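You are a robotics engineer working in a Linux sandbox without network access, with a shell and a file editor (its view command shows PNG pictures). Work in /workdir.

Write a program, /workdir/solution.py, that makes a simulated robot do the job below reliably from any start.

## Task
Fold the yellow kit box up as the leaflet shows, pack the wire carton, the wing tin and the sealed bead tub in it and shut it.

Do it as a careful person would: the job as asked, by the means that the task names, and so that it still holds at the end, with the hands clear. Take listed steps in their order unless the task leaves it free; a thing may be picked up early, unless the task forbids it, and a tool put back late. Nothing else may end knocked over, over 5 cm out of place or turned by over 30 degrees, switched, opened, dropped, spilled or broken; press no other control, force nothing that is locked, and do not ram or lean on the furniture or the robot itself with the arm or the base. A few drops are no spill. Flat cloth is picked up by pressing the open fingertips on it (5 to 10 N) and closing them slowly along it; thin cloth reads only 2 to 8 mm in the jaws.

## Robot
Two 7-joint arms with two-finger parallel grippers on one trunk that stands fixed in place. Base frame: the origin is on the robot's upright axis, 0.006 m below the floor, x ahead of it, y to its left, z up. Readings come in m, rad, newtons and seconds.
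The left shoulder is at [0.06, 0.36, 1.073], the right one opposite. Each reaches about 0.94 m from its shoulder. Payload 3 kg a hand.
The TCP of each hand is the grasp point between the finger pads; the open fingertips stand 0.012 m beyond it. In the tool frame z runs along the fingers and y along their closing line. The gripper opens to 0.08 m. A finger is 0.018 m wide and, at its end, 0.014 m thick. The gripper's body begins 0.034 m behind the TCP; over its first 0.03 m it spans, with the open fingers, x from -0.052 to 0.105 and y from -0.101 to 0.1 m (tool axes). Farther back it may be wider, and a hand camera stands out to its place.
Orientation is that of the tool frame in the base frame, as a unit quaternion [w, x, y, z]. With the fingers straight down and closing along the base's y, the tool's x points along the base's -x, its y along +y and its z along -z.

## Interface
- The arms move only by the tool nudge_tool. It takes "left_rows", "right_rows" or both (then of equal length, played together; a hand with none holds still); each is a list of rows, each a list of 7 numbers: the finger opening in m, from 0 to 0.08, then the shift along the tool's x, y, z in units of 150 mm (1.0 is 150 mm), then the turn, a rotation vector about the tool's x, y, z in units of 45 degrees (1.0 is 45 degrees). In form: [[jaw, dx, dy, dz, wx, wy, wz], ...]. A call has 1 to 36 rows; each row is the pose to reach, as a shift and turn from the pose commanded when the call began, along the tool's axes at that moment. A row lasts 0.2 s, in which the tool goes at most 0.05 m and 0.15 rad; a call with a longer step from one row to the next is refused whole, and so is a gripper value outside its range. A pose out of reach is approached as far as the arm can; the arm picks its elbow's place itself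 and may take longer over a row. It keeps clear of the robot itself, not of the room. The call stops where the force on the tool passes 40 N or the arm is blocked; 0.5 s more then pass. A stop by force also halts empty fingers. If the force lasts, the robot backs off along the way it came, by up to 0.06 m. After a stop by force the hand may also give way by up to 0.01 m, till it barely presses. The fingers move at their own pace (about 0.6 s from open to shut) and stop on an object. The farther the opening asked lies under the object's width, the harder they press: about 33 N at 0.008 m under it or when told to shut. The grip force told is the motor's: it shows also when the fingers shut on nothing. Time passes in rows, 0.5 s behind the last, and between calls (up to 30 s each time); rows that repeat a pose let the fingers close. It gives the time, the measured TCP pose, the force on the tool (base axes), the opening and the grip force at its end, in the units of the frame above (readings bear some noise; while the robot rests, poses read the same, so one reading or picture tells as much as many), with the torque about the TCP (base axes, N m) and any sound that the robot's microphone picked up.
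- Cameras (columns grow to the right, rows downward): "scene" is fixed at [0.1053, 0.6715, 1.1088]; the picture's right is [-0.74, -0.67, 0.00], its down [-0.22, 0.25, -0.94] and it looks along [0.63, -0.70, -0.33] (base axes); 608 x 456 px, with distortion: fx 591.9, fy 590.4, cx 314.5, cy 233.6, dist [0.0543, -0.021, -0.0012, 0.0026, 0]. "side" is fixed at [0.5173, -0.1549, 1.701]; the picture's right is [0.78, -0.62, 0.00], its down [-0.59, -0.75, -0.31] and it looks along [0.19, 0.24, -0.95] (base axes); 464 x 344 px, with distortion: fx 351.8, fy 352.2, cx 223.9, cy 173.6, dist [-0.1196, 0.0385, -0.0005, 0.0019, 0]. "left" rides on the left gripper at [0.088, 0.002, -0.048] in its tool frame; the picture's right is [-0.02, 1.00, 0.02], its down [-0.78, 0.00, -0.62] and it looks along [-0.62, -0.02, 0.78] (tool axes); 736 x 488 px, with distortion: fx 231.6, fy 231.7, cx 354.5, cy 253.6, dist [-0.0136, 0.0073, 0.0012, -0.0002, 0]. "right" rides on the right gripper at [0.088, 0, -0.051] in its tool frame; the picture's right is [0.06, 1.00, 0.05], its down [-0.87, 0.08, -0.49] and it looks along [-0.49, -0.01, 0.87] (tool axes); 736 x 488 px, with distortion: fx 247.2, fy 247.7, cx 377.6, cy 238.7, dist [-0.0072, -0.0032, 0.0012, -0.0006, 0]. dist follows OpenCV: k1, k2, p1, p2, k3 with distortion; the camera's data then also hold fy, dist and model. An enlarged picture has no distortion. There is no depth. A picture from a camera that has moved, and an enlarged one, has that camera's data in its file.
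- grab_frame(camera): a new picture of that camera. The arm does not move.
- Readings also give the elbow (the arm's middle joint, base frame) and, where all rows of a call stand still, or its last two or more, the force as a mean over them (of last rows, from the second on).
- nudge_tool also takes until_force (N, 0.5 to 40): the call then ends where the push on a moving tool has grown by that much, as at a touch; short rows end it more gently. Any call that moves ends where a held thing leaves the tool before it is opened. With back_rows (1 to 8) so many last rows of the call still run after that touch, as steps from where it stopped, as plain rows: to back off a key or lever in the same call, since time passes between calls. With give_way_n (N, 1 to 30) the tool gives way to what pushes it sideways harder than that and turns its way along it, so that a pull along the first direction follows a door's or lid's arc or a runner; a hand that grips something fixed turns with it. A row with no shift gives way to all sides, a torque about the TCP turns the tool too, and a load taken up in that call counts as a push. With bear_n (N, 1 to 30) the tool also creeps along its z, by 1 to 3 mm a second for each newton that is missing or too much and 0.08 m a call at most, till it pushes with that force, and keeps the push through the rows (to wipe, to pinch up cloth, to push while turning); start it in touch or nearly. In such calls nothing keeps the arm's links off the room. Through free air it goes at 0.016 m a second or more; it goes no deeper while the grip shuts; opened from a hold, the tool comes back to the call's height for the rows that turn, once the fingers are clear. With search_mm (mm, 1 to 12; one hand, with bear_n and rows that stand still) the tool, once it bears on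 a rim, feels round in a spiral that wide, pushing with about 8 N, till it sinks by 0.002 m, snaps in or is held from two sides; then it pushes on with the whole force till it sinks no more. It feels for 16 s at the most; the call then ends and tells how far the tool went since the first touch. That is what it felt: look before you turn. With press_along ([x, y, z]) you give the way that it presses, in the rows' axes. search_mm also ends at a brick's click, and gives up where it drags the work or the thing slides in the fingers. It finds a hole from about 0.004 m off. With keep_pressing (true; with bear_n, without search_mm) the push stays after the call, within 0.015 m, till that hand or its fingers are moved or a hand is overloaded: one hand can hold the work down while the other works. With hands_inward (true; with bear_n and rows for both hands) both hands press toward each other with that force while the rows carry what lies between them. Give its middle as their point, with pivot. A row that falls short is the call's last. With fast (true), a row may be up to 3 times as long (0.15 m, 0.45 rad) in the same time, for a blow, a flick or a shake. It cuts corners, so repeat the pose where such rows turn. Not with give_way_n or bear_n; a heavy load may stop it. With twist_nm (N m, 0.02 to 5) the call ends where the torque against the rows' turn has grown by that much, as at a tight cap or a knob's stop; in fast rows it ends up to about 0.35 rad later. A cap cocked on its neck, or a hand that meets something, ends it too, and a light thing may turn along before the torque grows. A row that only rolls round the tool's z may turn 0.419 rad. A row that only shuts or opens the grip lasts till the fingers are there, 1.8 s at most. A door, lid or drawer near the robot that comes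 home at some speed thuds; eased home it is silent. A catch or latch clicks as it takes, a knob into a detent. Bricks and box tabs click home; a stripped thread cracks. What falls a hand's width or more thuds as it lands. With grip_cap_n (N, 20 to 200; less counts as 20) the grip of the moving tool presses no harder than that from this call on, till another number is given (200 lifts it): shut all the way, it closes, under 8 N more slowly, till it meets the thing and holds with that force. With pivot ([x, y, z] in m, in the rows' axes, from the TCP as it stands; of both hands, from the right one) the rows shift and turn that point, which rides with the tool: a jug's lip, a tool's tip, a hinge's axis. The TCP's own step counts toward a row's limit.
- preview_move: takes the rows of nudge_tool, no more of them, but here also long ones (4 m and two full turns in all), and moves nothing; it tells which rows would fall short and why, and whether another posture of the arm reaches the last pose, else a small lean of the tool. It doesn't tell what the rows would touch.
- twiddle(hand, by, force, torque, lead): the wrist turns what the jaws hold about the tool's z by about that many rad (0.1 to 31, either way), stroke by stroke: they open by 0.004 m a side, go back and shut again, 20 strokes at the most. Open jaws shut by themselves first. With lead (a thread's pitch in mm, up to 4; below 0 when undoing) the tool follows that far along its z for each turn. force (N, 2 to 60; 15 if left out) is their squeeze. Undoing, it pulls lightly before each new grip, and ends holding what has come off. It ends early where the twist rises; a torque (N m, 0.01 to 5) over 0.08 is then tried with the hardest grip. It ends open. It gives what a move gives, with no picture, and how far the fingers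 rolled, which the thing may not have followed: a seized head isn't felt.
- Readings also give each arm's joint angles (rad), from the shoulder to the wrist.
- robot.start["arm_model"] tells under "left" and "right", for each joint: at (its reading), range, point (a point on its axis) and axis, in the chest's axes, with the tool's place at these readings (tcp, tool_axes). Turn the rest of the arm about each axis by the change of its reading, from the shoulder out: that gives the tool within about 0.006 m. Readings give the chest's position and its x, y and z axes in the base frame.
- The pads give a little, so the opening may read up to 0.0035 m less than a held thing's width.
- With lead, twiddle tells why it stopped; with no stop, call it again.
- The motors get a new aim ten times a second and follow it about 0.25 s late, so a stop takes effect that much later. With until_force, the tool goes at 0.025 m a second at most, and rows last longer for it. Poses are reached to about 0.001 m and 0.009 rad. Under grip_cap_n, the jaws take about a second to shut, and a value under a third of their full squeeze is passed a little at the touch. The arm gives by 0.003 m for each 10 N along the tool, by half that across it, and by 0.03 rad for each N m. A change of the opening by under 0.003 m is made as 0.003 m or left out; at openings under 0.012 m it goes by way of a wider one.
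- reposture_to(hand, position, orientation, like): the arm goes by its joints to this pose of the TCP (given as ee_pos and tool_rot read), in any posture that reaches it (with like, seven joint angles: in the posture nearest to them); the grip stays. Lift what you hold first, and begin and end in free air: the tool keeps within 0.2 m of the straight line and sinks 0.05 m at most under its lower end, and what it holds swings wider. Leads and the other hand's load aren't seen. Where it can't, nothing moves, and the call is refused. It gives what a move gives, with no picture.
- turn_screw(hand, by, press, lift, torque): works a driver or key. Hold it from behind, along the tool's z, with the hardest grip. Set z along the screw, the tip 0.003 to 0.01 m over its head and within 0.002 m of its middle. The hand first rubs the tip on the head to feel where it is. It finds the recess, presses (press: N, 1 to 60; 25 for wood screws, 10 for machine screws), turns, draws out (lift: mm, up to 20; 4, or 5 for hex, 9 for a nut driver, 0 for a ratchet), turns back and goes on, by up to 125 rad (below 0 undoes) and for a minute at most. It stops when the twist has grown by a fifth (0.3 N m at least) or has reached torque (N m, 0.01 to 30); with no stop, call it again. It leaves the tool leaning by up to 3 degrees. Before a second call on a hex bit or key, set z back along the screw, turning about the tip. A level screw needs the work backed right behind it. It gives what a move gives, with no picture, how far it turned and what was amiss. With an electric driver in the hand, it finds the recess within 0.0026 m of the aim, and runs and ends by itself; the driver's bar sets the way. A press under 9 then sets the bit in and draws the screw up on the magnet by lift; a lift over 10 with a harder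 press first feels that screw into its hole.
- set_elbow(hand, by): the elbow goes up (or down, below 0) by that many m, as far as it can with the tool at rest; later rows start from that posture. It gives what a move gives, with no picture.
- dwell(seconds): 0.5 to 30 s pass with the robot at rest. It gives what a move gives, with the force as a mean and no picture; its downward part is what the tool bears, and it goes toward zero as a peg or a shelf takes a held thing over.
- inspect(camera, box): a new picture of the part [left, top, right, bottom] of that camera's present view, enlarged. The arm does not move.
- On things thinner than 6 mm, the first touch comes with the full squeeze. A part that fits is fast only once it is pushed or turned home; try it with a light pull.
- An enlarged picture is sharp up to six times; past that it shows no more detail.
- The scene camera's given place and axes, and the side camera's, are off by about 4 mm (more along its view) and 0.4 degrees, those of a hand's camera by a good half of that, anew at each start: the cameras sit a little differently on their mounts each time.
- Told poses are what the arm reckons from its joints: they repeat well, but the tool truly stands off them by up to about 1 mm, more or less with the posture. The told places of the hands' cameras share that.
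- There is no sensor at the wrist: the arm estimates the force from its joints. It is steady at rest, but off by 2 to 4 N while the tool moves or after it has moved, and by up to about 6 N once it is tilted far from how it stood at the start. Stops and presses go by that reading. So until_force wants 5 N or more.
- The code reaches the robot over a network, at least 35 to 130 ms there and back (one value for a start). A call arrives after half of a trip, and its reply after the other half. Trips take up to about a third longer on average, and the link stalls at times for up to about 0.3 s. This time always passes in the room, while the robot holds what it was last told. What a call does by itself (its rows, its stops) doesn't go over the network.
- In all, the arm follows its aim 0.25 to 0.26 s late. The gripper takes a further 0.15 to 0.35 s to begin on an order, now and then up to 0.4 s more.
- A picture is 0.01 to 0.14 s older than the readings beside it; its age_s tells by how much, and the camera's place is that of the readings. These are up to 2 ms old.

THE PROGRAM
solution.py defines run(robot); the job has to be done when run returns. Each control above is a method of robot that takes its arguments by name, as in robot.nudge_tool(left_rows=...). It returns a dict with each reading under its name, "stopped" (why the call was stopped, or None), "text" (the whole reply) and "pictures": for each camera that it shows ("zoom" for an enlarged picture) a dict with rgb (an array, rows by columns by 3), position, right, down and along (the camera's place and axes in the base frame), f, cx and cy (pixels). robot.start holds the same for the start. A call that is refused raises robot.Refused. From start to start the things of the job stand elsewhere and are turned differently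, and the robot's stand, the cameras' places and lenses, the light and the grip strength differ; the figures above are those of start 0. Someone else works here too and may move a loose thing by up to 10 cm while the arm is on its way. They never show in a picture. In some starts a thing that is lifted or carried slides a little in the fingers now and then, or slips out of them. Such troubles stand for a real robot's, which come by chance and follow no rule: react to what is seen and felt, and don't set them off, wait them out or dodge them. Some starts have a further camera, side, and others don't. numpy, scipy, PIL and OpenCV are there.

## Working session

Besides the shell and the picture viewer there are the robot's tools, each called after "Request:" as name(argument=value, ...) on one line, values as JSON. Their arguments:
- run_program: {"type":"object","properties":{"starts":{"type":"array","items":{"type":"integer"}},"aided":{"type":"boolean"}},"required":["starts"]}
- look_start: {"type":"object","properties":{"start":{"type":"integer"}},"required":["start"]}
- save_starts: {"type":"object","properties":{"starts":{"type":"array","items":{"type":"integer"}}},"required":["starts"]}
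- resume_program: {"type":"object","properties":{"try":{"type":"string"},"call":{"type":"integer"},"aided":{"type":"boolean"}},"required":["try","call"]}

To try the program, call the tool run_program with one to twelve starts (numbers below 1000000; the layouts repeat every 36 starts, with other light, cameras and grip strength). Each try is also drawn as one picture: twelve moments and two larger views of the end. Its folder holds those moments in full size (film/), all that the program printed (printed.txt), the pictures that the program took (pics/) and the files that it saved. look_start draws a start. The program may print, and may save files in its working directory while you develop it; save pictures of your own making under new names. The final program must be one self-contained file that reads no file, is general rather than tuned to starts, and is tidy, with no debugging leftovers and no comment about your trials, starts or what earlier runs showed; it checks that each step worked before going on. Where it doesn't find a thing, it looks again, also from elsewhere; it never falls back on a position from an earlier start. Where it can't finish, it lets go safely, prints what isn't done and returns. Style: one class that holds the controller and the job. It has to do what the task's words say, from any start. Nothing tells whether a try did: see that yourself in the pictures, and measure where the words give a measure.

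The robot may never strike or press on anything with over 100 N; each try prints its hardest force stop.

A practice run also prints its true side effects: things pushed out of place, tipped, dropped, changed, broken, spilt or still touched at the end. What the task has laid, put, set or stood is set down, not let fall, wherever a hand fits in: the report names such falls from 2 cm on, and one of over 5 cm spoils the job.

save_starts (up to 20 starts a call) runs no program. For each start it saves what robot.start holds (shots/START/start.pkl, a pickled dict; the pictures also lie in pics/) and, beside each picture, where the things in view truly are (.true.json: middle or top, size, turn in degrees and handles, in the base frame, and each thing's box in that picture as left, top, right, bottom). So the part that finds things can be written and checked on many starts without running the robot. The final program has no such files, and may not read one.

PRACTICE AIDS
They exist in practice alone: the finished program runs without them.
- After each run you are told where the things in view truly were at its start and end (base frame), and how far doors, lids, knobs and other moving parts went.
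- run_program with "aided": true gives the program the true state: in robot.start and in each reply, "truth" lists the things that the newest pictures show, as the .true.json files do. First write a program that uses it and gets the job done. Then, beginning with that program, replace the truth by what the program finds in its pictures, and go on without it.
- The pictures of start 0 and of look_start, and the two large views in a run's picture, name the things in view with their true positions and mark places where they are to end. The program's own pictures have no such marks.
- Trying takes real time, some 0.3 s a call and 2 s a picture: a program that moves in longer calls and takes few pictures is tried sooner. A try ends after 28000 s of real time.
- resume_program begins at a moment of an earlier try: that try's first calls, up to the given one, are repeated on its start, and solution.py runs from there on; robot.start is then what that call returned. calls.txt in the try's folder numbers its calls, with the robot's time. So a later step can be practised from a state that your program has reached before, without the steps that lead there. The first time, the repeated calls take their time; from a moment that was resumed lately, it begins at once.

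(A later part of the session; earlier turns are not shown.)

```bash
cd /workdir && cat > dev/A <<'E'
#!/bin/bash
/workdir/dev/S "$@" | grep -v -E 'click, click|pack:[0-9]+ go . F[0-9] .* touch|^== |^  x=' | cut -c1-200
E
chmod +x dev/A; dev/A '080_*'
```

```text
# 080_start144
 ! 229 roll_front:724 go r F3 o28.7 e4 the held thing left the tool
 325 spot carton [-1.9 -1.6] -0 [3. 4.] tub [-4.8 -1.1] 6 [0. 0.]
 400 spot tin [-7.1  2.8] 1 [-1. -1.]
END 546 t=1132
# 080_start146
 7 look 691,-30,354 err 0.0 3.5 -0.6 -7.1
 ! 464 fold_wings:787 go r F1 o15.7 e3 the held thing left the tool
END 540 t=1089
# 080_start148
 ! 408 pack:904 hover r F3 o0.0 e5 touch
 ! 481 fold_wings:787 go l F6 o14.3 e3 the held thing left the tool
 ! 555 shut:939 press_lid r F26 o38.1 e14
 568 look 636,31,61 err -0.3 0.7 0.2 ba=88/87 li=102/92 fl=86/87 lw=92/130
END 568 t=1140
# 080_start149
 420 spot tin [-1.4  6.2] -0 [-1. -1.] tub [-0.6  0.4] 32 [-1. -1.]
 ! 489 fold_wings:787 go l F2 o13.9 e2 the held thing left the tool
 ! 501 fold_wings:787 go r F3 o14.0 e3 the held thing left the tool
END 578 t=1140
# 080_start151
 385 look 614,100,66 err -3.3 -0.1 -0.5 ba=38/37
 433 look 616,14,66 err -3.3 -0.6 -0.3 ba=37/36
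 ! 451 pack:916 carry r F1 o24.0 e1 the held thing left the tool
 SETBACK 452 ['pack:916', 'carry:900'] the right hand has no proper grip: its jaws are 0.0 mm apart
 464 look 616,14,66 err -3.3 -0.6 -0.3 ba=37/36
 533 look 616,15,66 err -3.4 1.0 0.4
 637 look 616,33,61 err -3.9 0.5 0.0 ba=90/87 li=88/93 fl=86/86
END 637 t=1296
# 080_start153
 ! 246 roll_front:725 go r F1 o18.2 e1 the held thing left the tool
 ! 475 fold_wings:784 go r F7 o30.1 e3 the held thing left the tool
 ! 477 fold_wings:785 go r F6 o30.0 e10 the held thing left the tool
 ! 479 fold_wings:787 go r F8 o20.9 e0 the held thing left the tool
 ! 481 fold_wings:787 go r F7 o16.0 e2 the held thing left the tool
 ! 482 fold_wings:787 go r F7 o14.8 e1 the held thing left the tool
END 558 t=1109
# 080_start51
 370 spot carton [-0.5  0.7] 1 [2. 3.] tin [-1.6  0.5] -0 [-1.  1.] tub [-1.5  4.6] -14 [0. 0.]
 403 spot tin [-1.5  0.3] -0 [-1.  0.] tub [-3.6  4.7] -14 [-1.  0.]
 411 spot
 415 spot tin [-1.6 -0. ] -0 [-1.  0.] tub [-3.5  4.8] -14 [-1.  0.]
 423 spot
 ! 425 pack:904 hover r F1 o0.0 e6 touch
 431 spot tin [-1.5  0.9] 0 [-1. -1.] tub [-3.6  5. ] -14 [0. 0.]
 ! 500 fold_wings:787 go l F3 o14.5 e1 the held thing left the tool
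END 587 t=1195
# 080_start52
 ! 454 fold_wings:780 crease r F5 o2.8 g22 e44 the held thing left the tool
 ! 463 fold_wings:787 go r F4 o14.3 g3 e3 the held thing left the tool
END 539 t=1113
```

```bash
cd /workdir && wc -l dev/sol.py
```

```text
1037 dev/sol.py
```

```bash
cd /workdir && sed -n 1,420p dev/sol.py
```

```text
"""Folds the yellow kit box, packs three things in it and shuts it.

Lengths are in mm and angles in degrees. The box frame has its origin under the middle of the floor
panel, x toward the right side wall and y toward the lid. The bench frame has u behind the bench's
front edge and v along it, to the left. Flat panels are gripped where they overhang that edge.
"""
import re
from collections import namedtuple
from contextlib import suppress
from itertools import product

import cv2
import numpy as np
from numpy.linalg import norm
from scipy.optimize import least_squares
from scipy.spatial.transform import Rotation

Pose = namedtuple('Pose', 'p R jaw')
View = namedtuple('View', 'eye axes corner red yellow light seen')
Plan = namedtuple('Plan', 'cost hand pose slot stroke')

LEFT, RIGHT = HANDS = 'left', 'right'
OTHER = {LEFT: RIGHT, RIGHT: LEFT}
SIGN = {LEFT: -1, RIGHT: 1}
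CARTON, TIN, TUB = THINGS = 'wire carton', 'wing tin', 'bead tub'
PATCHES = {CARTON: ((46, 46), 1, 18.5), TIN: ((52, 36), 2, 17.5), TUB: ((32, 32), 21, 21)}  # size, from and to height
CARD, WALL, THING_HEIGHT, CLUTTER_HEIGHT = 3, 48, 22, 60
BALANCE_Y, GYRATION = 51, 190
REACH = 700
SLIDE_COST = 60
BENCH_TINT = -.15, .2
UP = np.array([0., 0., 1.])
TCP, TIP = (0, 0, 0), (0, 0, 12)
HAND_HULL = np.array([(x, k * y, z) for k in np.linspace(-1, 1, 15) for x, y, z in (
    (0, 101, -34), (20, 101, -34), (-20, 101, -34), (31, 101, -60), (-31, 101, -60),
    (-52, 18, -34), (-52, 18, -64), (75, 22, -40), (105, 22, -40), (105, 22, -64))])


def symmetric(*points):
    return [(r, k * t) for r, t in points for k in (1, -1)]


def blank_panels():
    """Each panel's parent, direction from it, distance of its crease, and outline (outward, along the crease)."""
    panels = {
        'floor': (None, 0, 0, symmetric((-76.5, 71.7), (76.5, 71.7))),
        'front': ('floor', -90, 71.7, symmetric((0, 78), (46.3, 78))),
        'top': ('front', 0, 46.3, symmetric((0, 76), (5.5, 76))),
        'inner': ('top', 0, 5.5, symmetric((0, 74), (44.3, 71), (46, 59))),
        'back': ('floor', 90, 71.7, symmetric((0, 76.5), (45, 76.5))),
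        'lid': ('back', 0, 45, symmetric((0, 72.7), (133, 72.7))),
        'flap': ('lid', 0, 133, symmetric((0, 67), (36.6, 55.5)))}
    wing = (0, 6.3), (8, 7.8), (16, 13.3), (29, 31.3), (37.3, 46.3), (37.3, 111.8), (0, 125.8)
    for side, g in SIGN.items():
        panels[side] = ('floor', 90 - 90 * g, 76.5, symmetric((0, 68.7), (45, 68.7)))
        panels[f'{side} wing'] = ('lid', -90 * g, 72, [(r, g * t) for r, t in wing])
        for end, f, length in (('back', 1, 51.8), ('front', -1, 59.5)):
            ear = (0, 3.5), (length, 3.5), (length, 33.3), (length - 20, 43.3), (0, 43.3)
            panels[f'{side} {end} ear'] = (side, 90 * g * f, 68.5, [(r, -g * f * t) for r, t in ear])
    return panels


PANELS = blank_panels()
SLABS = {name: np.array([[(r, t, n) for r, t in panel[3]] for n in (-CARD / 2, CARD / 2)])
         for name, panel in PANELS.items()}


def vec(*values):
    return np.array(values, float)


def sin(a):
    return np.sin(np.radians(a))


def cos(a):
    return np.cos(np.radians(a))


def bearing(v):
    return np.degrees(np.arctan2(v[1], v[0]))


def wrap(a, middle=0, period=360):
    return (a - middle + period / 2) % period - period / 2 + middle


def rx(a):
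    return vec((1, 0, 0), (0, cos(a), -sin(a)), (0, sin(a), cos(a)))


def ry(a):
    return vec((cos(a), 0, sin(a)), (0, 1, 0), (-sin(a), 0, cos(a)))


def rz(a):
    return vec((cos(a), -sin(a), 0), (sin(a), cos(a), 0), (0, 0, 1))


def aim(camera, lean=0, toward=0):
    """Fingers down with the camera at a bearing, then the wrist leant toward another bearing."""
    return rz(toward) @ ry(lean) @ rz(camera - toward) @ np.diag([1., -1., -1.])


def sweep(start, end, step=7):
    return np.linspace(start, end, int(abs(end - start) / step) + 2)


def frame(panel, box):
    """Origin and axes of a panel in the base frame: x outward, y along its crease, z out of its inner face."""
    parent, direction, distance, _ = PANELS[panel]
    if parent is None:
        return vec(box['x'], box['y'], box['z'] + CARD / 2), rz(box['yaw'])
    p, R = frame(parent, box)
    R = R @ rz(direction)
    return p + distance * R[:, 0], R @ ry(-box[panel])


def slabs(box):
    """The corners of every panel's outer and inner face, in the base frame."""
    for panel, slab in SLABS.items():
        p, R = frame(panel, box)
        yield p + slab @ R.T


def blur(image, sigma=1):
    return cv2.GaussianBlur(np.float32(image), (0, 0), sigma)


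def plan_view(picture, middle, half):
    """The picture laid on the level plane through middle at 1 mm a pixel: columns along x, rows along y."""
    corner = middle - vec(half, half, 0)
    x, y = np.meshgrid(*[np.arange(2 * half, dtype='f')] * 2)
    ray = np.dstack([x, y, 0 * x]) + (corner - picture['eye']).astype('f')
    x, y, depth = (ray @ np.float32(picture[axis]) for axis in ('right', 'down', 'along'))
    x, y = x / np.maximum(depth, 1), y / np.maximum(depth, 1)
    rows, columns = picture['rgb'].shape[:2]
    f, cx, cy = picture['f'], picture['cx'], picture['cy']
    k1, k2, p1, p2, k3 = picture.get('dist', [0] * 5)
    r = np.minimum(x * x + y * y, (rows ** 2 + columns ** 2) / (2 * f) ** 2)
    gain = 1 + r * (k1 + r * (k2 + r * k3))
    column = cx + f * (x * gain + 2 * p1 * x * y + p2 * (r + 2 * x * x))
    row = cy + picture.get('fy', f) * (y * gain + p1 * (r + 2 * y * y) + 2 * p2 * x * y)
    seen = (depth > 20) & (column > 0) & (column < columns - 1) & (row > 0) & (row < rows - 1)
    rgb = blur(picture['rgb'], .6)
    red, green, blue = np.log(cv2.remap(rgb, np.float32(column), np.float32(row), cv2.INTER_LINEAR).T + 6)
    red, yellow = (red - green).T - picture['tint'][0], (green - blue).T - picture['tint'][1]
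    return View(picture['eye'], picture.get('axes'), corner, red, yellow, green.T, seen)


def project(view, points):
    ray = points - view.eye
    return (view.eye + ray * (view.corner[2] - view.eye[2]) / ray[:, 2:] - view.corner)[:, :2]


def silhouette(view, box):
    """Where the view shows the box's printed faces. The card's cut edges are dark and do not count."""
    mask = np.zeros(view.seen.shape, np.uint8)
    for outer, inner in slabs(box):
        face = inner if (view.eye - outer[0]) @ (inner[0] - outer[0]) > 0 else outer
        cv2.fillConvexPoly(mask, cv2.convexHull(np.int32(np.round(16 * project(view, face)))), 1, shift=4)
    return mask


def bare_bench(view):
    return view.seen & (abs(blur(view.red, 1.5)) < .13) & (abs(blur(view.yellow, 1.5)) < .2)


def occupied(view):
    return cv2.morphologyEx(np.uint8(view.seen & ~bare_bench(view)), cv2.MORPH_OPEN, np.ones((7, 7)))


def card_evidence(view):
    """1 where the view shows yellow card, -1 where it shows something paler or redder, 0 where it shows nothing."""
    card = np.percentile(view.yellow[view.seen], 96)
    strong = view.seen & (view.yellow >= card - .3 * abs(card))
    hue = np.clip(np.median(view.red[strong]) / max(.1, np.median(view.yellow[strong])), .25, 1.1)
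    yellow = view.yellow - 2 * np.maximum(0, blur(view.red - hue * np.maximum(view.yellow, 0)) - .07)
    return np.float32(np.clip((yellow - np.clip(.4 * card, .2, .5)) / .15, -1, 1) * view.seen)


def thing_mask(view, thing, strength):
    """The small patches of the carton's red, the tin's teal or the yellow of the tub's label, lettering included."""
    red, yellow = blur(view.red), blur(view.yellow)
    coloured = np.uint8(view.seen & {CARTON: (red > .3 * strength) & (yellow < red ** 2 - .1),
                                     TIN: (red < -.16 * strength) & (yellow < -red),
                                     TUB: (yellow > .15 * strength) & (yellow > .8 * red)}[thing])
    mask = 0 * coloured
    for outline in cv2.findContours(coloured, cv2.RETR_LIST, cv2.CHAIN_APPROX_NONE)[0]:
        if -6000 < cv2.contourArea(outline, oriented=True) < 0:
            cv2.fillPoly(mask, [outline], 1)
    return mask


class Setback(Exception):
    """A step did not go as planned."""


class BoxPacker:
    def __init__(self, robot):
        self.robot = robot
        self.reading = robot.start
        self.pose = {hand: Pose(*self.measured(hand), 80) for hand in HANDS}
        self.mount = {hand: np.zeros(3) for hand in HANDS}
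        self.tint = {hand: vec(*BENCH_TINT) for hand in HANDS}
        self.box = dict.fromkeys([*PANELS, 'x', 'y', 'z', 'yaw'], 0.)
        self.last_seen = dict(self.box)
        self.edge = self.edge_yaw = 0.
        self.things, self.packed, self.tried = {}, [], []
        self.clutter = -np.inf
        self.clicks = 0

    # Frames

    def at(self, x, y, z=0):
        return vec(self.box['x'], self.box['y'], self.box['z']) + rz(self.box['yaw']) @ vec(x, y, z)

    def bench(self, u, v, z=0):
        return rz(self.edge_yaw) @ vec(self.edge + u, v, self.box['z'] + z)

    def on_bench(self, p):
        return (p - self.bench(0, 0)) @ rz(self.edge_yaw)[:, :2]

    def in_box(self, p):
        return abs((p - self.at(0, 0)) @ rz(self.box['yaw'])).max() < 70

    def box_pose(self, point, R, jaw=0, tool=TIP):
        """The pose that puts a point of the tool at a point of the box frame."""
        R = rz(self.box['yaw']) @ R
        return Pose(self.at(*point) - R @ tool, R, jaw)

    def panel_pose(self, panel, angle, point, camera, slant=0, jaw=0, **bends):
        """The pose that has a panel, folded to an angle, between the fingers."""
        p, R = frame(panel, {**self.box, **bends, panel: angle})
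        return Pose(p + R @ point, R @ ry(90) @ aim(camera, slant, camera), jaw)

    # Arms

    def call(self, control, **arguments):
        try:
            reply = getattr(self.robot, control)(**arguments)
        except self.robot.Refused as refusal:
            raise Setback(f'{control} was refused: {refusal}')
        if 'left_ee_pos' in reply:
            self.reading = reply
        self.clicks += reply['text'].count('click')
        return reply

    def measured(self, hand):
        w, x, y, z = self.reading[f'{hand}_tool_rot']
        return 1000 * vec(*self.reading[f'{hand}_ee_pos']), Rotation.from_quat([x, y, z, w]).as_matrix()

    def opening(self, hand):
        return 1000 * self.reading[f'{hand}_opening']

    def arm(self, hand):
        model = self.robot.start['arm_model'][hand]
        return model, 1000 * (vec(*model['point'], model['tcp']) + self.robot.start['chest position'])

    def overreach(self, hand, pose):
        wrist = (pose.p - 207 * pose.R[:, 2] - self.arm(hand)[1][0]) @ pose.R
        return np.hypot(norm(wrist[:2]) - 88, wrist[2]) - REACH

    def eased(self, hand, pose):
        """The pose leant about its fingertips toward the shoulder as far as the reach demands."""
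        tip = pose.p + pose.R @ TIP
        toward = rz(bearing(self.arm(hand)[1][0] - tip))
        for lean in range(40):
            R = toward @ ry(lean) @ toward.T @ pose.R
            leant = Pose(tip - R @ TIP, R, pose.jaw)
            if self.overreach(hand, leant) < 0:
                break
        return leant

    def posture(self, hand, pose, elbow=0):
        """Joint angles for a pose, with the elbow swung outward by so many rad."""
        model, points = self.arm(hand)

        def miss(q):
            p, R = points[-1], vec(*model['tool_axes']).T
            turns = Rotation.from_rotvec(vec(*model['axis']) * (q - model['at'])[:, None]).as_matrix()
            for turn, centre in zip(turns[::-1], points[-2::-1]):
                p, R = centre + turn @ (p - centre), turn @ R
            return np.r_[(p - pose.p) / 300, Rotation.from_matrix(pose.R @ R.T).as_rotvec(), .02 * (q[2] - elbow)]

        g, heading = SIGN[hand], bearing(pose.p - 207 * pose.R[:, 2] - points[0])
        roll, pitch, twist = Rotation.from_matrix(ry(-149) @ rz(-heading) @ pose.R).as_euler('ZYZ', degrees=True)
        guess = np.radians([g * heading, 17, 0, 132, g * roll, pitch, wrap(g * twist, -45)])
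        low, high = vec(*model['range']).T
        return least_squares(miss, np.clip(guess, low + .1, high - .1), bounds=(low + .05, high - .05)).x

    def go(self, hand, *path, **options):
        return self.go_together({hand: path}, **options)

    def go_together(self, paths, step=30, **options):
        """Runs hands through equally many poses, step mm a row at most. Tells whether a touch or a loss ended it."""
        rows = {hand: [self.pose[hand]] for hand in paths}
        for goals in zip(*paths.values()):
            legs = [(row, row[-1], goal, Rotation.from_matrix(row[-1].R.T @ goal.R).as_rotvec())
                    for row, goal in zip(rows.values(), goals)]
            count = 1 + int(max(max(norm(b.p - a.p) / step, norm(turn) / .14) for _, a, b, turn in legs))
            for row, a, b, turn in legs:
                row += [Pose(a.p + k * (b.p - a.p), a.R @ Rotation.from_rotvec(k * turn).as_matrix(), b.jaw)
                        for k in np.arange(1, count + 1) / count]
        if any(self.in_bench(pose) > self.in_bench(row[0]) + 1 for row in rows.values() for pose in row):
            raise Setback('the hand would hit the bench')
        for first in range(1, max(map(len, rows.values())), 36):
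            for hand, row in rows.items():
                p, R, _ = self.pose[hand]
                options[f'{hand}_rows'] = [np.r_[
                    goal.jaw / 1000, (goal.p - p) @ R / 150,
                    Rotation.from_matrix(R.T @ goal.R).as_rotvec(degrees=True) / 45].tolist()
                    for goal in row[first:first + 36]]
                self.pose[hand] = row[first:first + 36][-1]
            reply = self.call('nudge_tool', **options)
            stop = reply['stopped'] or ('out of reach' if 'out of reach' in reply['text'] else '')
            if stop:
                for hand in rows:
                    self.pose[hand] = Pose(*self.measured(hand), self.pose[hand].jaw)
                if 'held thing' in stop and all(self.pose[hand].jaw for hand in rows):  # card slid off open jaws
                    reached = first + int(re.search(r'row (\d+)|$', stop)[1] or 1) - 1
                    return self.go_together({hand: row[reached:] for hand, row in rows.items()}, step, **options)
                if 'held thing' in stop or 'until_force' in options and reply['stopped'] and 'limit' not in stop:
                    return True
                raise Setback(stop)
        return False

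    def in_bench(self, pose):
        """How deep the hand's body would lie in the bench top."""
        hull = pose.p + HAND_HULL @ pose.R.T
        return max(0, np.minimum(self.box['z'] + 2 - hull[:, 2], self.on_bench(hull)[:, 0] + 4).max())

    def move(self, hand, pose, elbow=0):
        """Rises over the box's highest panel, swings over to a pose and comes straight down on it."""
        height = max(slab[..., 2].max() for slab in slabs(self.box)) + 62
        raised = lambda low: Pose(vec(*low.p[:2], max(low.p[2], height)), low.R, pose.jaw)
        if self.pose[hand].p[2] < height or self.pose[hand].jaw != pose.jaw:
            self.go(hand, raised(self.pose[hand]), step=45)
        above = raised(pose)
        x, y, z, w = Rotation.from_matrix(pose.R).as_quat().tolist()
        reply = self.call('reposture_to', hand=hand, position=(above.p / 1000).tolist(), orientation=[w, x, y, z],
                          like=self.posture(hand, above, elbow).tolist())
        if reply['stopped']:
            self.pose[hand] = Pose(*self.measured(hand), pose.jaw)
            raise Setback(reply['stopped'])
        self.pose[hand] = above
        if above.p[2] > pose.p[2]:
            self.go(hand, pose, step=35)

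    def shifted(self, hand, up=0, back=0):
        p, R, jaw = self.pose[hand]
        return Pose(p + up * UP - back * R[:, 2], R, jaw)

    def park(self, hand):
        spot = vec(500, self.box['y'] / 2 - 330 * SIGN[hand], self.box['z'] + 250)
        if norm(spot - self.pose[hand].p) > 70:
            self.move(hand, Pose(spot, aim(180 + 60 * SIGN[hand]), self.pose[hand].jaw))

    def wait(self, seconds):
        self.call('dwell', seconds=seconds)

    def jaws(self, hand, jaw, squeeze=200):
        self.go(hand, self.pose[hand]._replace(jaw=jaw), grip_cap_n=squeeze)

    def check_grip(self, hand, least=1.5, most=6):
        if not least < self.opening(hand) < most:
            raise Setback(f'the {hand} hand has no proper grip: its jaws are {self.opening(hand):.1f} mm apart')

    def grip(self, hand, *approach, **way):
        self.move(hand, approach[0], **way)
        self.go(hand, *approach[1:], step=15)
        self.jaws(hand, 0)
        self.check_grip(hand)

    def release(self, hand, jaw=30, back=45):
        self.jaws(hand, jaw)
        self.go(hand, self.shifted(hand, back=back))

    def let_go(self):
        """Opens and draws back both hands, the higher one first, and parks them."""
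        hands = sorted(HANDS, key=lambda hand: -self.pose[hand].p[2])
        for hand in hands:
            with suppress(Setback):
                self.release(hand, min(80, self.opening(hand) + 36), 55)
        for hand in hands:
            with suppress(Setback):
                self.park(hand)

    # Seeing

    def picture(self, hand):
        picture, R = self.call('grab_frame', camera=hand)['pictures'][hand], self.pose[hand].R
        eye = 1000 * vec(*picture['position']) + R @ self.mount[hand]
        return {**picture, 'eye': eye, 'axes': R, 'tint': self.tint[hand].tolist()}

    def picture_over(self, hand, point, camera):
        """A picture with the fingers pointing down from a point, or from as near to it as the arm reaches."""
        pose = Pose(point, aim(camera), self.pose[hand].jaw)
        short = rz(bearing(point - self.arm(hand)[1][0])) @ (max(0, self.overreach(hand, pose)), 0, 0)
        self.park(OTHER[hand])
        self.move(hand, pose._replace(p=point - short))
        self.jaws(hand, 80)
        return self.picture(hand)

    def search(self, views, box, turns):
        """The best rough place and turn of the box in these views, and its score."""
        shrink = lambda image: cv2.resize(np.float32(image), None, fx=.25, fy=.25, interpolation=cv2.INTER_AREA)
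        evidence = [np.pad(shrink(card_evidence(view)), 70) for view in views]
        found = []
        for turn in turns:
            trial = {**box, 'yaw': box['yaw'] + turn}
            shapes = [shrink(silhouette(view, trial)) for view in views]
            match = sum(cv2.matchTemplate(seen, 2 * shape - cv2.dilate(shape, np.ones((7, 7))), cv2.TM_CCORR)
                        for seen, shape in zip(evidence, shapes))
            _, score, _, (column, row) = cv2.minMaxLoc(match)
            found.append((score, {**trial, 'x': box['x'] + 4 * (column - 70), 'y': box['y'] + 4 * (row - 70)}))
        return max(found, key=lambda entry: entry[0])

    def fit(self, views, box, free=()):
        """Refines the box's place, turn and the free values until it covers the yellow best. Gives its score too."""
```

```bash
cd /workdir && sed -n 420,740p dev/sol.py
```

```text
        """Refines the box's place, turn and the free values until it covers the yellow best. Gives its score too."""
        evidence = [blur(card_evidence(view)) for view in views]
        expected = {panel: box[panel] for panel in free if panel in PANELS}

        def score(trial):
            cover = sum(seen[silhouette(view, trial).view(bool)].sum() for view, seen in zip(views, evidence))
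            return cover - 4 * sum(abs(trial[panel] - angle) for panel, angle in expected.items())

        for panel in expected:
            box = max(({**box, panel: angle} for angle in (box[panel], *range(0, 91, 15))), key=score)
        steps = {'x': 1, 'y': 1, 'yaw': .4, **{name: 3 if name in PANELS else 2 for name in free}}
        best = score(box)
        for scale in (4, 2, 1, .5):
            before = None
            while box is not before:
                before = box
                for (name, step), sign in product(steps.items(), (1, -1)):
                    trial = {**box, name: box[name] + sign * step * scale}
                    value = score(trial)
                    if value > best and max(trial['front'], trial['back']) < 91:
                        best, box = value, trial
        return best, box

    def look(self, *free):
        """Finds the box, and the angles of the named panels, from two opposite views; the lid also from the side."""
        for higher in (0, 30, 60):
            middle = self.at(0, 40)
            point = middle + (higher + (280 if self.box['back'] > 20 else 210)) * UP
            camera = np.clip(wrap(self.box['yaw'], 25, 180), -15, 65)
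            views = [plan_view(self.picture_over(LEFT, point, camera + turn), middle, 400) for turn in (0, 180)]
            guesses = (self.search(views, box, range(-60 - 2 * higher, 61 + 2 * higher, 4))[1]
                       for box in (self.box, self.last_seen))
            _, self.box = max((self.fit(views, guess, free) for guess in guesses), key=lambda entry: entry[0])
            cover = np.concatenate([card_evidence(view)[(silhouette(view, self.box) & view.seen) > 0] for view in views])
            if cover.size and cover.mean() > .5 and norm(self.at(0, 40) - middle) < 90:
                break
        else:
            raise Setback('the box is not to be seen')
        if self.box['lid'] > 60:
            views.append(plan_view(self.picture_over(LEFT, self.at(130, -20, 115), self.box['yaw']), middle + WALL * UP, 400))
            _, self.box = self.fit(views, self.box, free)
        self.last_seen = dict(self.box)
        return views

    def calibrate(self, hand, views):
        """Learns from views of the known blank how a hand's camera sits on its mount and what colour it gives the bench."""
        shifts, colours = [], []
        for view, free in product(views, ('', 'z')):
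            _, box = self.fit([view], self.box, free)
            shifts.append((self.at(0, 0) - [box[axis] for axis in 'xyz']) @ view.axes)
            around = view.seen & (abs(cv2.distanceTransform(1 - silhouette(view, box), cv2.DIST_L2, 3) - 25) < 15)
            around &= view.red < np.percentile(view.red[around], 60)
            colours.append(np.c_[view.red[around], view.yellow[around]])
        self.mount[hand] += np.mean(shifts, 0)
        self.tint[hand] += np.median(np.concatenate(colours), 0)

    def find_edge(self, views):
        """Fits the bench's front edge in views from behind it, where its face is hidden."""
        points = []
        for view in views:
            bare = cv2.morphologyEx(np.uint8(bare_bench(view)), cv2.MORPH_OPEN, np.ones((5, 5)))
            rows, columns = np.nonzero((bare[:, 9:] > bare[:, 8:-1]) & view.seen[:, :-9])
            points += list(np.c_[columns + 9, rows] + view.corner[:2])
        points = vec(*(point for point in points if point[0] < self.box['x'] - 40)).reshape(-1, 2)
        lines = product(np.arange(-20, 20, .5), np.arange(self.box['x'] - 350, self.box['x'], 2))
        near = max((abs(points @ (cos(a), sin(a)) - distance) < 3 for a, distance in lines), key=np.sum)
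        if near.sum() < 80:
            raise Setback("the bench's edge is not to be seen")
        slope, x = np.polyfit(points[near, 1], points[near, 0], 1)
        self.edge_yaw = bearing((1, -slope))
        self.edge = x * cos(self.edge_yaw)

    def spot_things(self, picture, middle, half):
        """The middle, turn and size of each of the three things that the picture shows whole, on the bench or the card."""
        level = lambda z: plan_view(picture, vec(*middle[:2], self.box['z'] + z), half)
        foot, found = level(0), {}
        ground = bare_bench(foot) | silhouette(foot, self.box)
        for thing, (size, low, high) in PATCHES.items():
            bottom, top, least = level(low), level(high), 7.5
            margin = cv2.distanceTransform(np.pad(np.uint8(top.seen[1:-1, 1:-1]), 1), cv2.DIST_L2, 3)
            for strength in (1, .6, 1.8):
                mask = thing_mask(bottom, thing, strength) & thing_mask(top, thing, strength)
                mask = cv2.morphologyEx(mask, cv2.MORPH_OPEN, np.ones((5, 5)))
                for contour in cv2.findContours(mask, cv2.RETR_EXTERNAL, cv2.CHAIN_APPROX_NONE)[0]:
                    centre, sides, turn = cv2.minAreaRect(contour)
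                    usual = sorted(size, reverse=sides[0] > sides[1])
                    misfit = abs(vec(*sides) - usual).max() + 3 * (strength != 1)
                    around = cv2.circle(0 * mask, np.int32(centre).tolist(), 42, 1, 10).view(bool)
                    if (misfit < least and margin[contour[:, 0, 1], contour[:, 0, 0]].min() > 8
                            and ground[around].mean() > .5 and cv2.contourArea(contour) > .68 * np.prod(sides)):
                        sides = np.maximum(sides, usual) + 10 * (thing == TUB)  # glare may eat into a patch
                        least, found[thing] = misfit, (foot.corner + (*centre, 0), turn, sides)
        return found

    def find_things(self, wanted, middle):
        """Looks round from above, and from several sides for the glare, until all the wanted things are seen."""
        missing = set(wanted)
        for du, dv, side in ((-40, 0, 10), (0, -110, 80), (0, 0, 150), (-40, -120, 10), (-40, 120, 10), (0, 300, 60), (0, 500, 60)):
            point = middle + rz(self.edge_yaw) @ (du, dv, 250)
            hand = RIGHT if point[1] < 120 else LEFT
            picture = self.picture_over(hand, point, 180 + SIGN[hand] * side)
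            found = self.spot_things(picture, point if dv > 0 else middle, 220)
            self.things.update({thing: found[thing] for thing in missing & set(found)})
            missing -= set(found)
            if not missing:
                return
        raise Setback(f'not found: {", ".join(sorted(missing))}')

    def find_clutter(self):
        """Finds how near the other things on the bench come to the box from the right."""
        v = self.on_bench(self.at(0, 0))[1]
        middle = self.bench(130, v - 230)
        view = plan_view(self.picture_over(RIGHT, middle + 230 * UP, 270), middle, 200)
        rows, columns = np.nonzero(occupied(view))
        points = self.on_bench(view.corner + np.c_[columns, rows, 0 * rows])
        self.clutter = max(points[(abs(points[:, 0] - 135) < 120) & (points[:, 1] < v - 125), 1], default=-np.inf)

    def survey(self):
        pictures = [{**picture, 'eye': 1000 * vec(*picture['position']), 'tint': BENCH_TINT}
                    for picture in self.robot.start['pictures'].values()]
        lowest = min(pose.p[2] for pose in self.pose.values())
        guesses = []
        for z in lowest - np.arange(150, 400, 20):
            views = [plan_view(picture, vec(650, 50, z), 520) for picture in pictures]
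            guesses.append(self.search(views, {**self.box, 'x': 650, 'y': 50, 'z': z}, range(0, 360, 8)))
        self.box = max(guesses, key=lambda entry: entry[0])[1]
        self.last_seen = dict(self.box)
        self.look('z')
        touch = lambda z: self.eased(LEFT, Pose(self.at(0, 0, z + 12), aim(130), 0))
        self.move(LEFT, touch(35))
        if not self.go(LEFT, touch(-20), step=3, until_force=6):
            raise Setback('the bench was not felt')
        p, R = self.measured(LEFT)
        self.box['z'] = self.last_seen['z'] = (p + R @ TIP)[2] - CARD
        self.calibrate(LEFT, self.look())
        middle = self.at(0, BALANCE_Y)
        from_behind = self.picture_over(LEFT, middle + (0, 0, 210), 20)
        self.calibrate(RIGHT, [plan_view(self.picture_over(RIGHT, middle + (-20, -130, 220), 280), middle, 400)])
        self.find_edge([plan_view(picture, middle, 450) for picture in (from_behind, self.picture(RIGHT))])
        self.find_things(THINGS, self.bench(160, self.on_bench(middle)[1] - 280))

    # Moving the box

    def lane(self, room=0):
        """The place along the bench for the box: near the robot's middle but clear of the things and the clutter."""
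        clear = [self.on_bench(place)[1] + norm(size) / 2 + 124 for thing, (place, _, size) in self.things.items()
                 if thing not in self.packed and not self.in_box(place)]
        return max(*clear, self.clutter + room, self.on_bench(vec(550, 20, 0))[1])

    def strokes(self):
        """The drags that stay over the bench: start, stroke, and the blank's balance point and turn after it."""
        balance, yaw = self.at(0, BALANCE_Y), wrap(self.box['yaw'], 0, 180)
        for y, length, heading in product((-45, 38, 183), range(10, 81, 5), range(0, 360, 10)):
            start, stroke = self.at(0, y) + rz(yaw) @ (30, 0, 0), rz(heading) @ (length, 0, 0)
            spin = np.cross(start - balance, stroke) / (GYRATION ** 2 + norm(start - balance) ** 2)
            after = balance + stroke - np.cross(spin, start - balance)
            if all(self.on_bench(vec(start, start + stroke, after))[:, 0] > (15, 25, 28)):
                yield start, stroke, after, yaw + np.degrees(spin[2])

    def off_edge(self, balance, yaw):
        """How far the blank would be from overhanging the edge, in reach and with room to turn clear of the things."""
        places = [self.on_bench(place) for place, _, _ in self.things.values()]
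        goal = self.bench(39, max(v + np.sqrt(max(0, 280 ** 2 - (u - 39) ** 2)) for u, v in places))
        yaw, least = wrap(yaw, 0, 180), min(bearing(goal - vec(170, 360, 0)) + 31, 28)
        return np.hypot(norm(goal - balance), 5.5 * (np.clip(yaw, least, 37) - yaw))

    def drag_to_edge(self):
        """Drags the flat blank under the fingertips until its near side overhangs the bench."""
        for _ in range(12):
            if self.off_edge(self.at(0, BALANCE_Y), self.box['yaw']) < 11:
                self.find_things(THINGS, np.mean([place for place, _, _ in self.things.values()], 0))
                if self.off_edge(self.at(0, BALANCE_Y), self.box['yaw']) < 16:
                    return
            start, stroke, *_ = min(self.strokes(), key=lambda option: self.off_edge(*option[2:]))
            press = lambda part, z: self.eased(LEFT, Pose(start + part * stroke + (12 + z) * UP, aim(130), 0))
            self.park(RIGHT)
            self.move(LEFT, press(0, 14))
            self.go(LEFT, *map(press, [0] * 5 + [1.1] * 3, (8, 5, 2.5, .5, .5, .5, .5, 20)), step=15)
            self.look()
        raise Setback('the blank does not follow the fingers')

    def hold(self, hand, side, y, camera):
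        """Grips a raised side wall. Gives the function that tells the hand's pose for an angle of that wall."""
        g, angle, wide = SIGN[side], max(80, self.box[side]), 24 if self.packed else 40
        pose = lambda a, r=30, jaw=0: self.panel_pose(side, a, (r, g * y, 0), g * camera, jaw=jaw)
        self.grip(hand, pose(angle, 70, wide), pose(angle, jaw=wide))
        return pose

    def bring(self, u, yaw, room=0):
        """Slides the box by a raised side wall to its lane, with the floor's middle at u, turned by yaw to the edge."""
        goal, yaw = self.bench(u, self.lane(room)), yaw + self.edge_yaw
        for _ in range(4):
            start, turn = self.box['yaw'], wrap(yaw - self.box['yaw'])
            if norm(goal - self.at(0, 0)) < 12 and abs(turn) < 6:
                return
            side = max(HANDS, key=lambda wall: (self.box[wall] > 45, SIGN[wall] * sin(start + turn / 2 - 15)))
            camera = 90 if abs(wrap(start + turn / 2 - 25)) + abs(turn) / 2 < 135 else -90
            self.go(LEFT, self.hold(LEFT, side, -15 if self.clicks else 35, camera)(88))
            p, R, _ = self.pose[LEFT]
            p, R = (p - self.at(0, 0)) @ rz(start), rz(-start) @ R
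            first, last = self.at(0, BALANCE_Y), goal + rz(yaw) @ (0, BALANCE_Y, 0)
            pivot = first if self.box[OTHER[side]] < 45 else last
            stops = [(first + k * (pivot - first), start + k * turn, 2) for k in np.linspace(0, 1, int(abs(turn) / 5) + 2)]
            path = []
            for balance, heading, lift in stops + [(last, yaw, 2), (last, yaw, 0)]:
                x, y, _ = balance - rz(heading) @ (0, BALANCE_Y, 0)
                self.box.update(x=x, y=y, yaw=heading)
                path.append(self.box_pose(p + lift * UP, R, tool=TCP))
            self.go(LEFT, *path, step=15)
            self.box['yaw'] = bearing((self.pose[LEFT].R @ R.T)[:, 0])
            self.release(LEFT)
            self.look(*(panel for panel in (side, 'lid') if 0 < self.box[panel] != 90))
        raise Setback('the box does not come into place')

    # Folding

    def crease(self, hand, pose, start, top, end, seconds):
        """Folds a gripped panel, holds it while the crease sets and eases it back to where it will rest."""
        self.go(hand, *map(pose, sweep(start, top)))
        self.check_grip(hand)
        self.wait(seconds)
        self.go(hand, *map(pose, sweep(top, end)))

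    def raise_side(self, side):
        g, angle = SIGN[side], self.box[side]
        if self.box[OTHER[side]] < 45:
            if angle < 25:
                self.drag_to_edge()
            hand, angle, t, camera, slant, elbow = LEFT, max(angle, 15), 42 * g, -90, 0, .4
        else:
            self.bring(-15, -90)
            hand, angle, t, camera, slant, elbow = side, max(angle, 10), -50 * g, -90 * g, 8, -.4
        pose = lambda a, out=0, n=0, jaw=0: self.panel_pose(
            side, a, (35 + out, t - g * out * sin(slant), n), camera, slant, jaw)
        self.park(OTHER[hand])
        self.grip(hand, pose(angle, 34, -6, 38), pose(angle, jaw=38), elbow=elbow)
        self.crease(hand, pose, angle, 120, 75, 15)
        self.release(hand)
        self.box[side] = 70

    def fold_ears(self, side):
        g, holder = SIGN[side], OTHER[side]
        self.bring(np.clip(490 - self.bench(0, self.lane()) @ (1, -.15, 0), -15, 25), -90)
        self.park(side)
        held = self.hold(holder, holder, 0, -90)
        if side == RIGHT and self.box[side] < 76:
            self.go(holder, held(88))
            self.steepen(side)
        self.go(holder, held(70))
        for f, heights, last in ((1, [16] * 5, (19, -22)), (-1, [12, 14, 19, 22, 24], (28 + 2 * g, 2 * g - 18))):
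            push = lambda inward, out, z=16: self.eased(side, self.box_pose(
                (g * (77.5 - inward), f * (68.5 + out), z), ry(10 * g) @ rx(-7 - 11 * f) @ aim(90 - 90 * g)))
            self.move(side, push(-32, 50, heights[0]), elbow=(.45 - .15 * g) * (f < 0))
            self.go(side, *map(push, (12, 26, 34, 38), (48, 32, 15, 0), heights[1:]), step=12)
            self.go(side, push(32, -13, heights[-1]), push(*last, heights[-1]), step=8)
            self.wait(10)
            self.go(side, *map(push, (38, 38, 38, -22), (0, 32, 32, 32), (heights[-1] + 3 - 3 * f, 42, 62, 65)))
            self.check_grip(holder)
        self.park(side)
        self.release(holder)
        self.box.update({f'{side} back ear': 94, f'{side} front ear': 88})

    def steepen(self, side):
        """Pushes a side wall far over, so that it rests nearly upright."""
        g = SIGN[side]
        push = lambda a, r=37: self.box_pose(
            vec(g, 1, 1) * (vec(76.5, 55, 1.5) + ry(-a) @ (r, 0, -1.5)), ry(14 * g) @ aim(90 - 90 * g), tool=(-9, 0, 12))
        self.move(side, push(50, 46))
        self.go(side, *map(push, (70, 85, 100, 112, 124, 131, 137), (39, 36, 34, 34, 35, 36, 37)), step=9)
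        self.wait(15)
        self.go(side, *map(push, (120, 100, 80, 60)))
        self.box[side] = 80

    def raise_front(self):
        self.bring(-15, -90)
        self.go(LEFT, self.hold(LEFT, LEFT, 45, 90)(87))
        pose = lambda a, r=76, t=60, jaw=0: self.panel_pose('front', a, (r, t, 0), -90, -80, jaw)
        angle = max(0, self.box['front'])
        self.grip(RIGHT, pose(angle, 88, 105, 30), pose(angle, jaw=30))
        self.crease(RIGHT, pose, angle, 99, 58, 8)
        self.release(RIGHT)
        self.park(RIGHT)
        self.release(LEFT)
        self.box['front'] = 51

    def roll_front(self):
        """Rolls the inner wall over the front ears and pinches it upright, low down, where its tabs do not jam."""
        self.bring(50, -40)
        self.go(LEFT, self.hold(LEFT, LEFT, 45, 90)(87))
        finger = lambda y, z, lean=25, jaw=36, forward=0: self.box_pose(
            (42 + lean / 3, y - 14 - jaw / 2, z), rx(forward) @ ry(lean) @ aim(180), jaw)
        if self.box['top']:
            self.move(RIGHT, finger(-24, 52, 25, 76, 30))
            self.go(RIGHT, finger(-7, 50, 25, 76, 30), step=6)
            self.jaws(RIGHT, 36)
        else:
            arc = [finger(-69 + 33 * sin(a), 56 + 33 * cos(a)) for a in range(0, 91, 10)]
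            self.move(RIGHT, finger(-140, 76))
            self.go(RIGHT, finger(-110, 82), finger(-85, 87), *arc, finger(-27, 54), step=10)
        self.box.update(top=56, inner=41)
        self.go(RIGHT, *(finger(-27, z) for z in (42, 42, 50, 50) * 3 + (42,)), step=5)  # rocking lets the ears slip under
        self.release(LEFT)
        self.park(LEFT)
        self.go(RIGHT, finger(-27, 35, 0), finger(-26, 20, 0), step=5)
        self.go(RIGHT, finger(-33, 18, 0, 28), finger(-33, 7, 0, 28), step=4)
        self.go(RIGHT, finger(-42, 7, 0, 18), step=5)
        self.go(RIGHT, *[finger(-55, 7, 0, 0)] * 12, step=5)
        self.check_grip(RIGHT, 7, 13)
        self.release(RIGHT, 40, 60)
        self.box.update(front=89, top=82, inner=98, left=90, right=90)

    def lock_front(self):
        """Pinches the double wall so that its tabs drop into their slots, then presses on its top until they click."""
        self.bring(50, -40)
        press = lambda z, jaw=0: self.box_pose((0, -68.5, z), aim(180), jaw)
        self.park(LEFT)
        self.move(RIGHT, press(62, 30))
        self.go(RIGHT, press(10, 30), step=12)
        self.jaws(RIGHT, 0)
        self.release(RIGHT, 30, 60)
        self.jaws(RIGHT, 0)
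```

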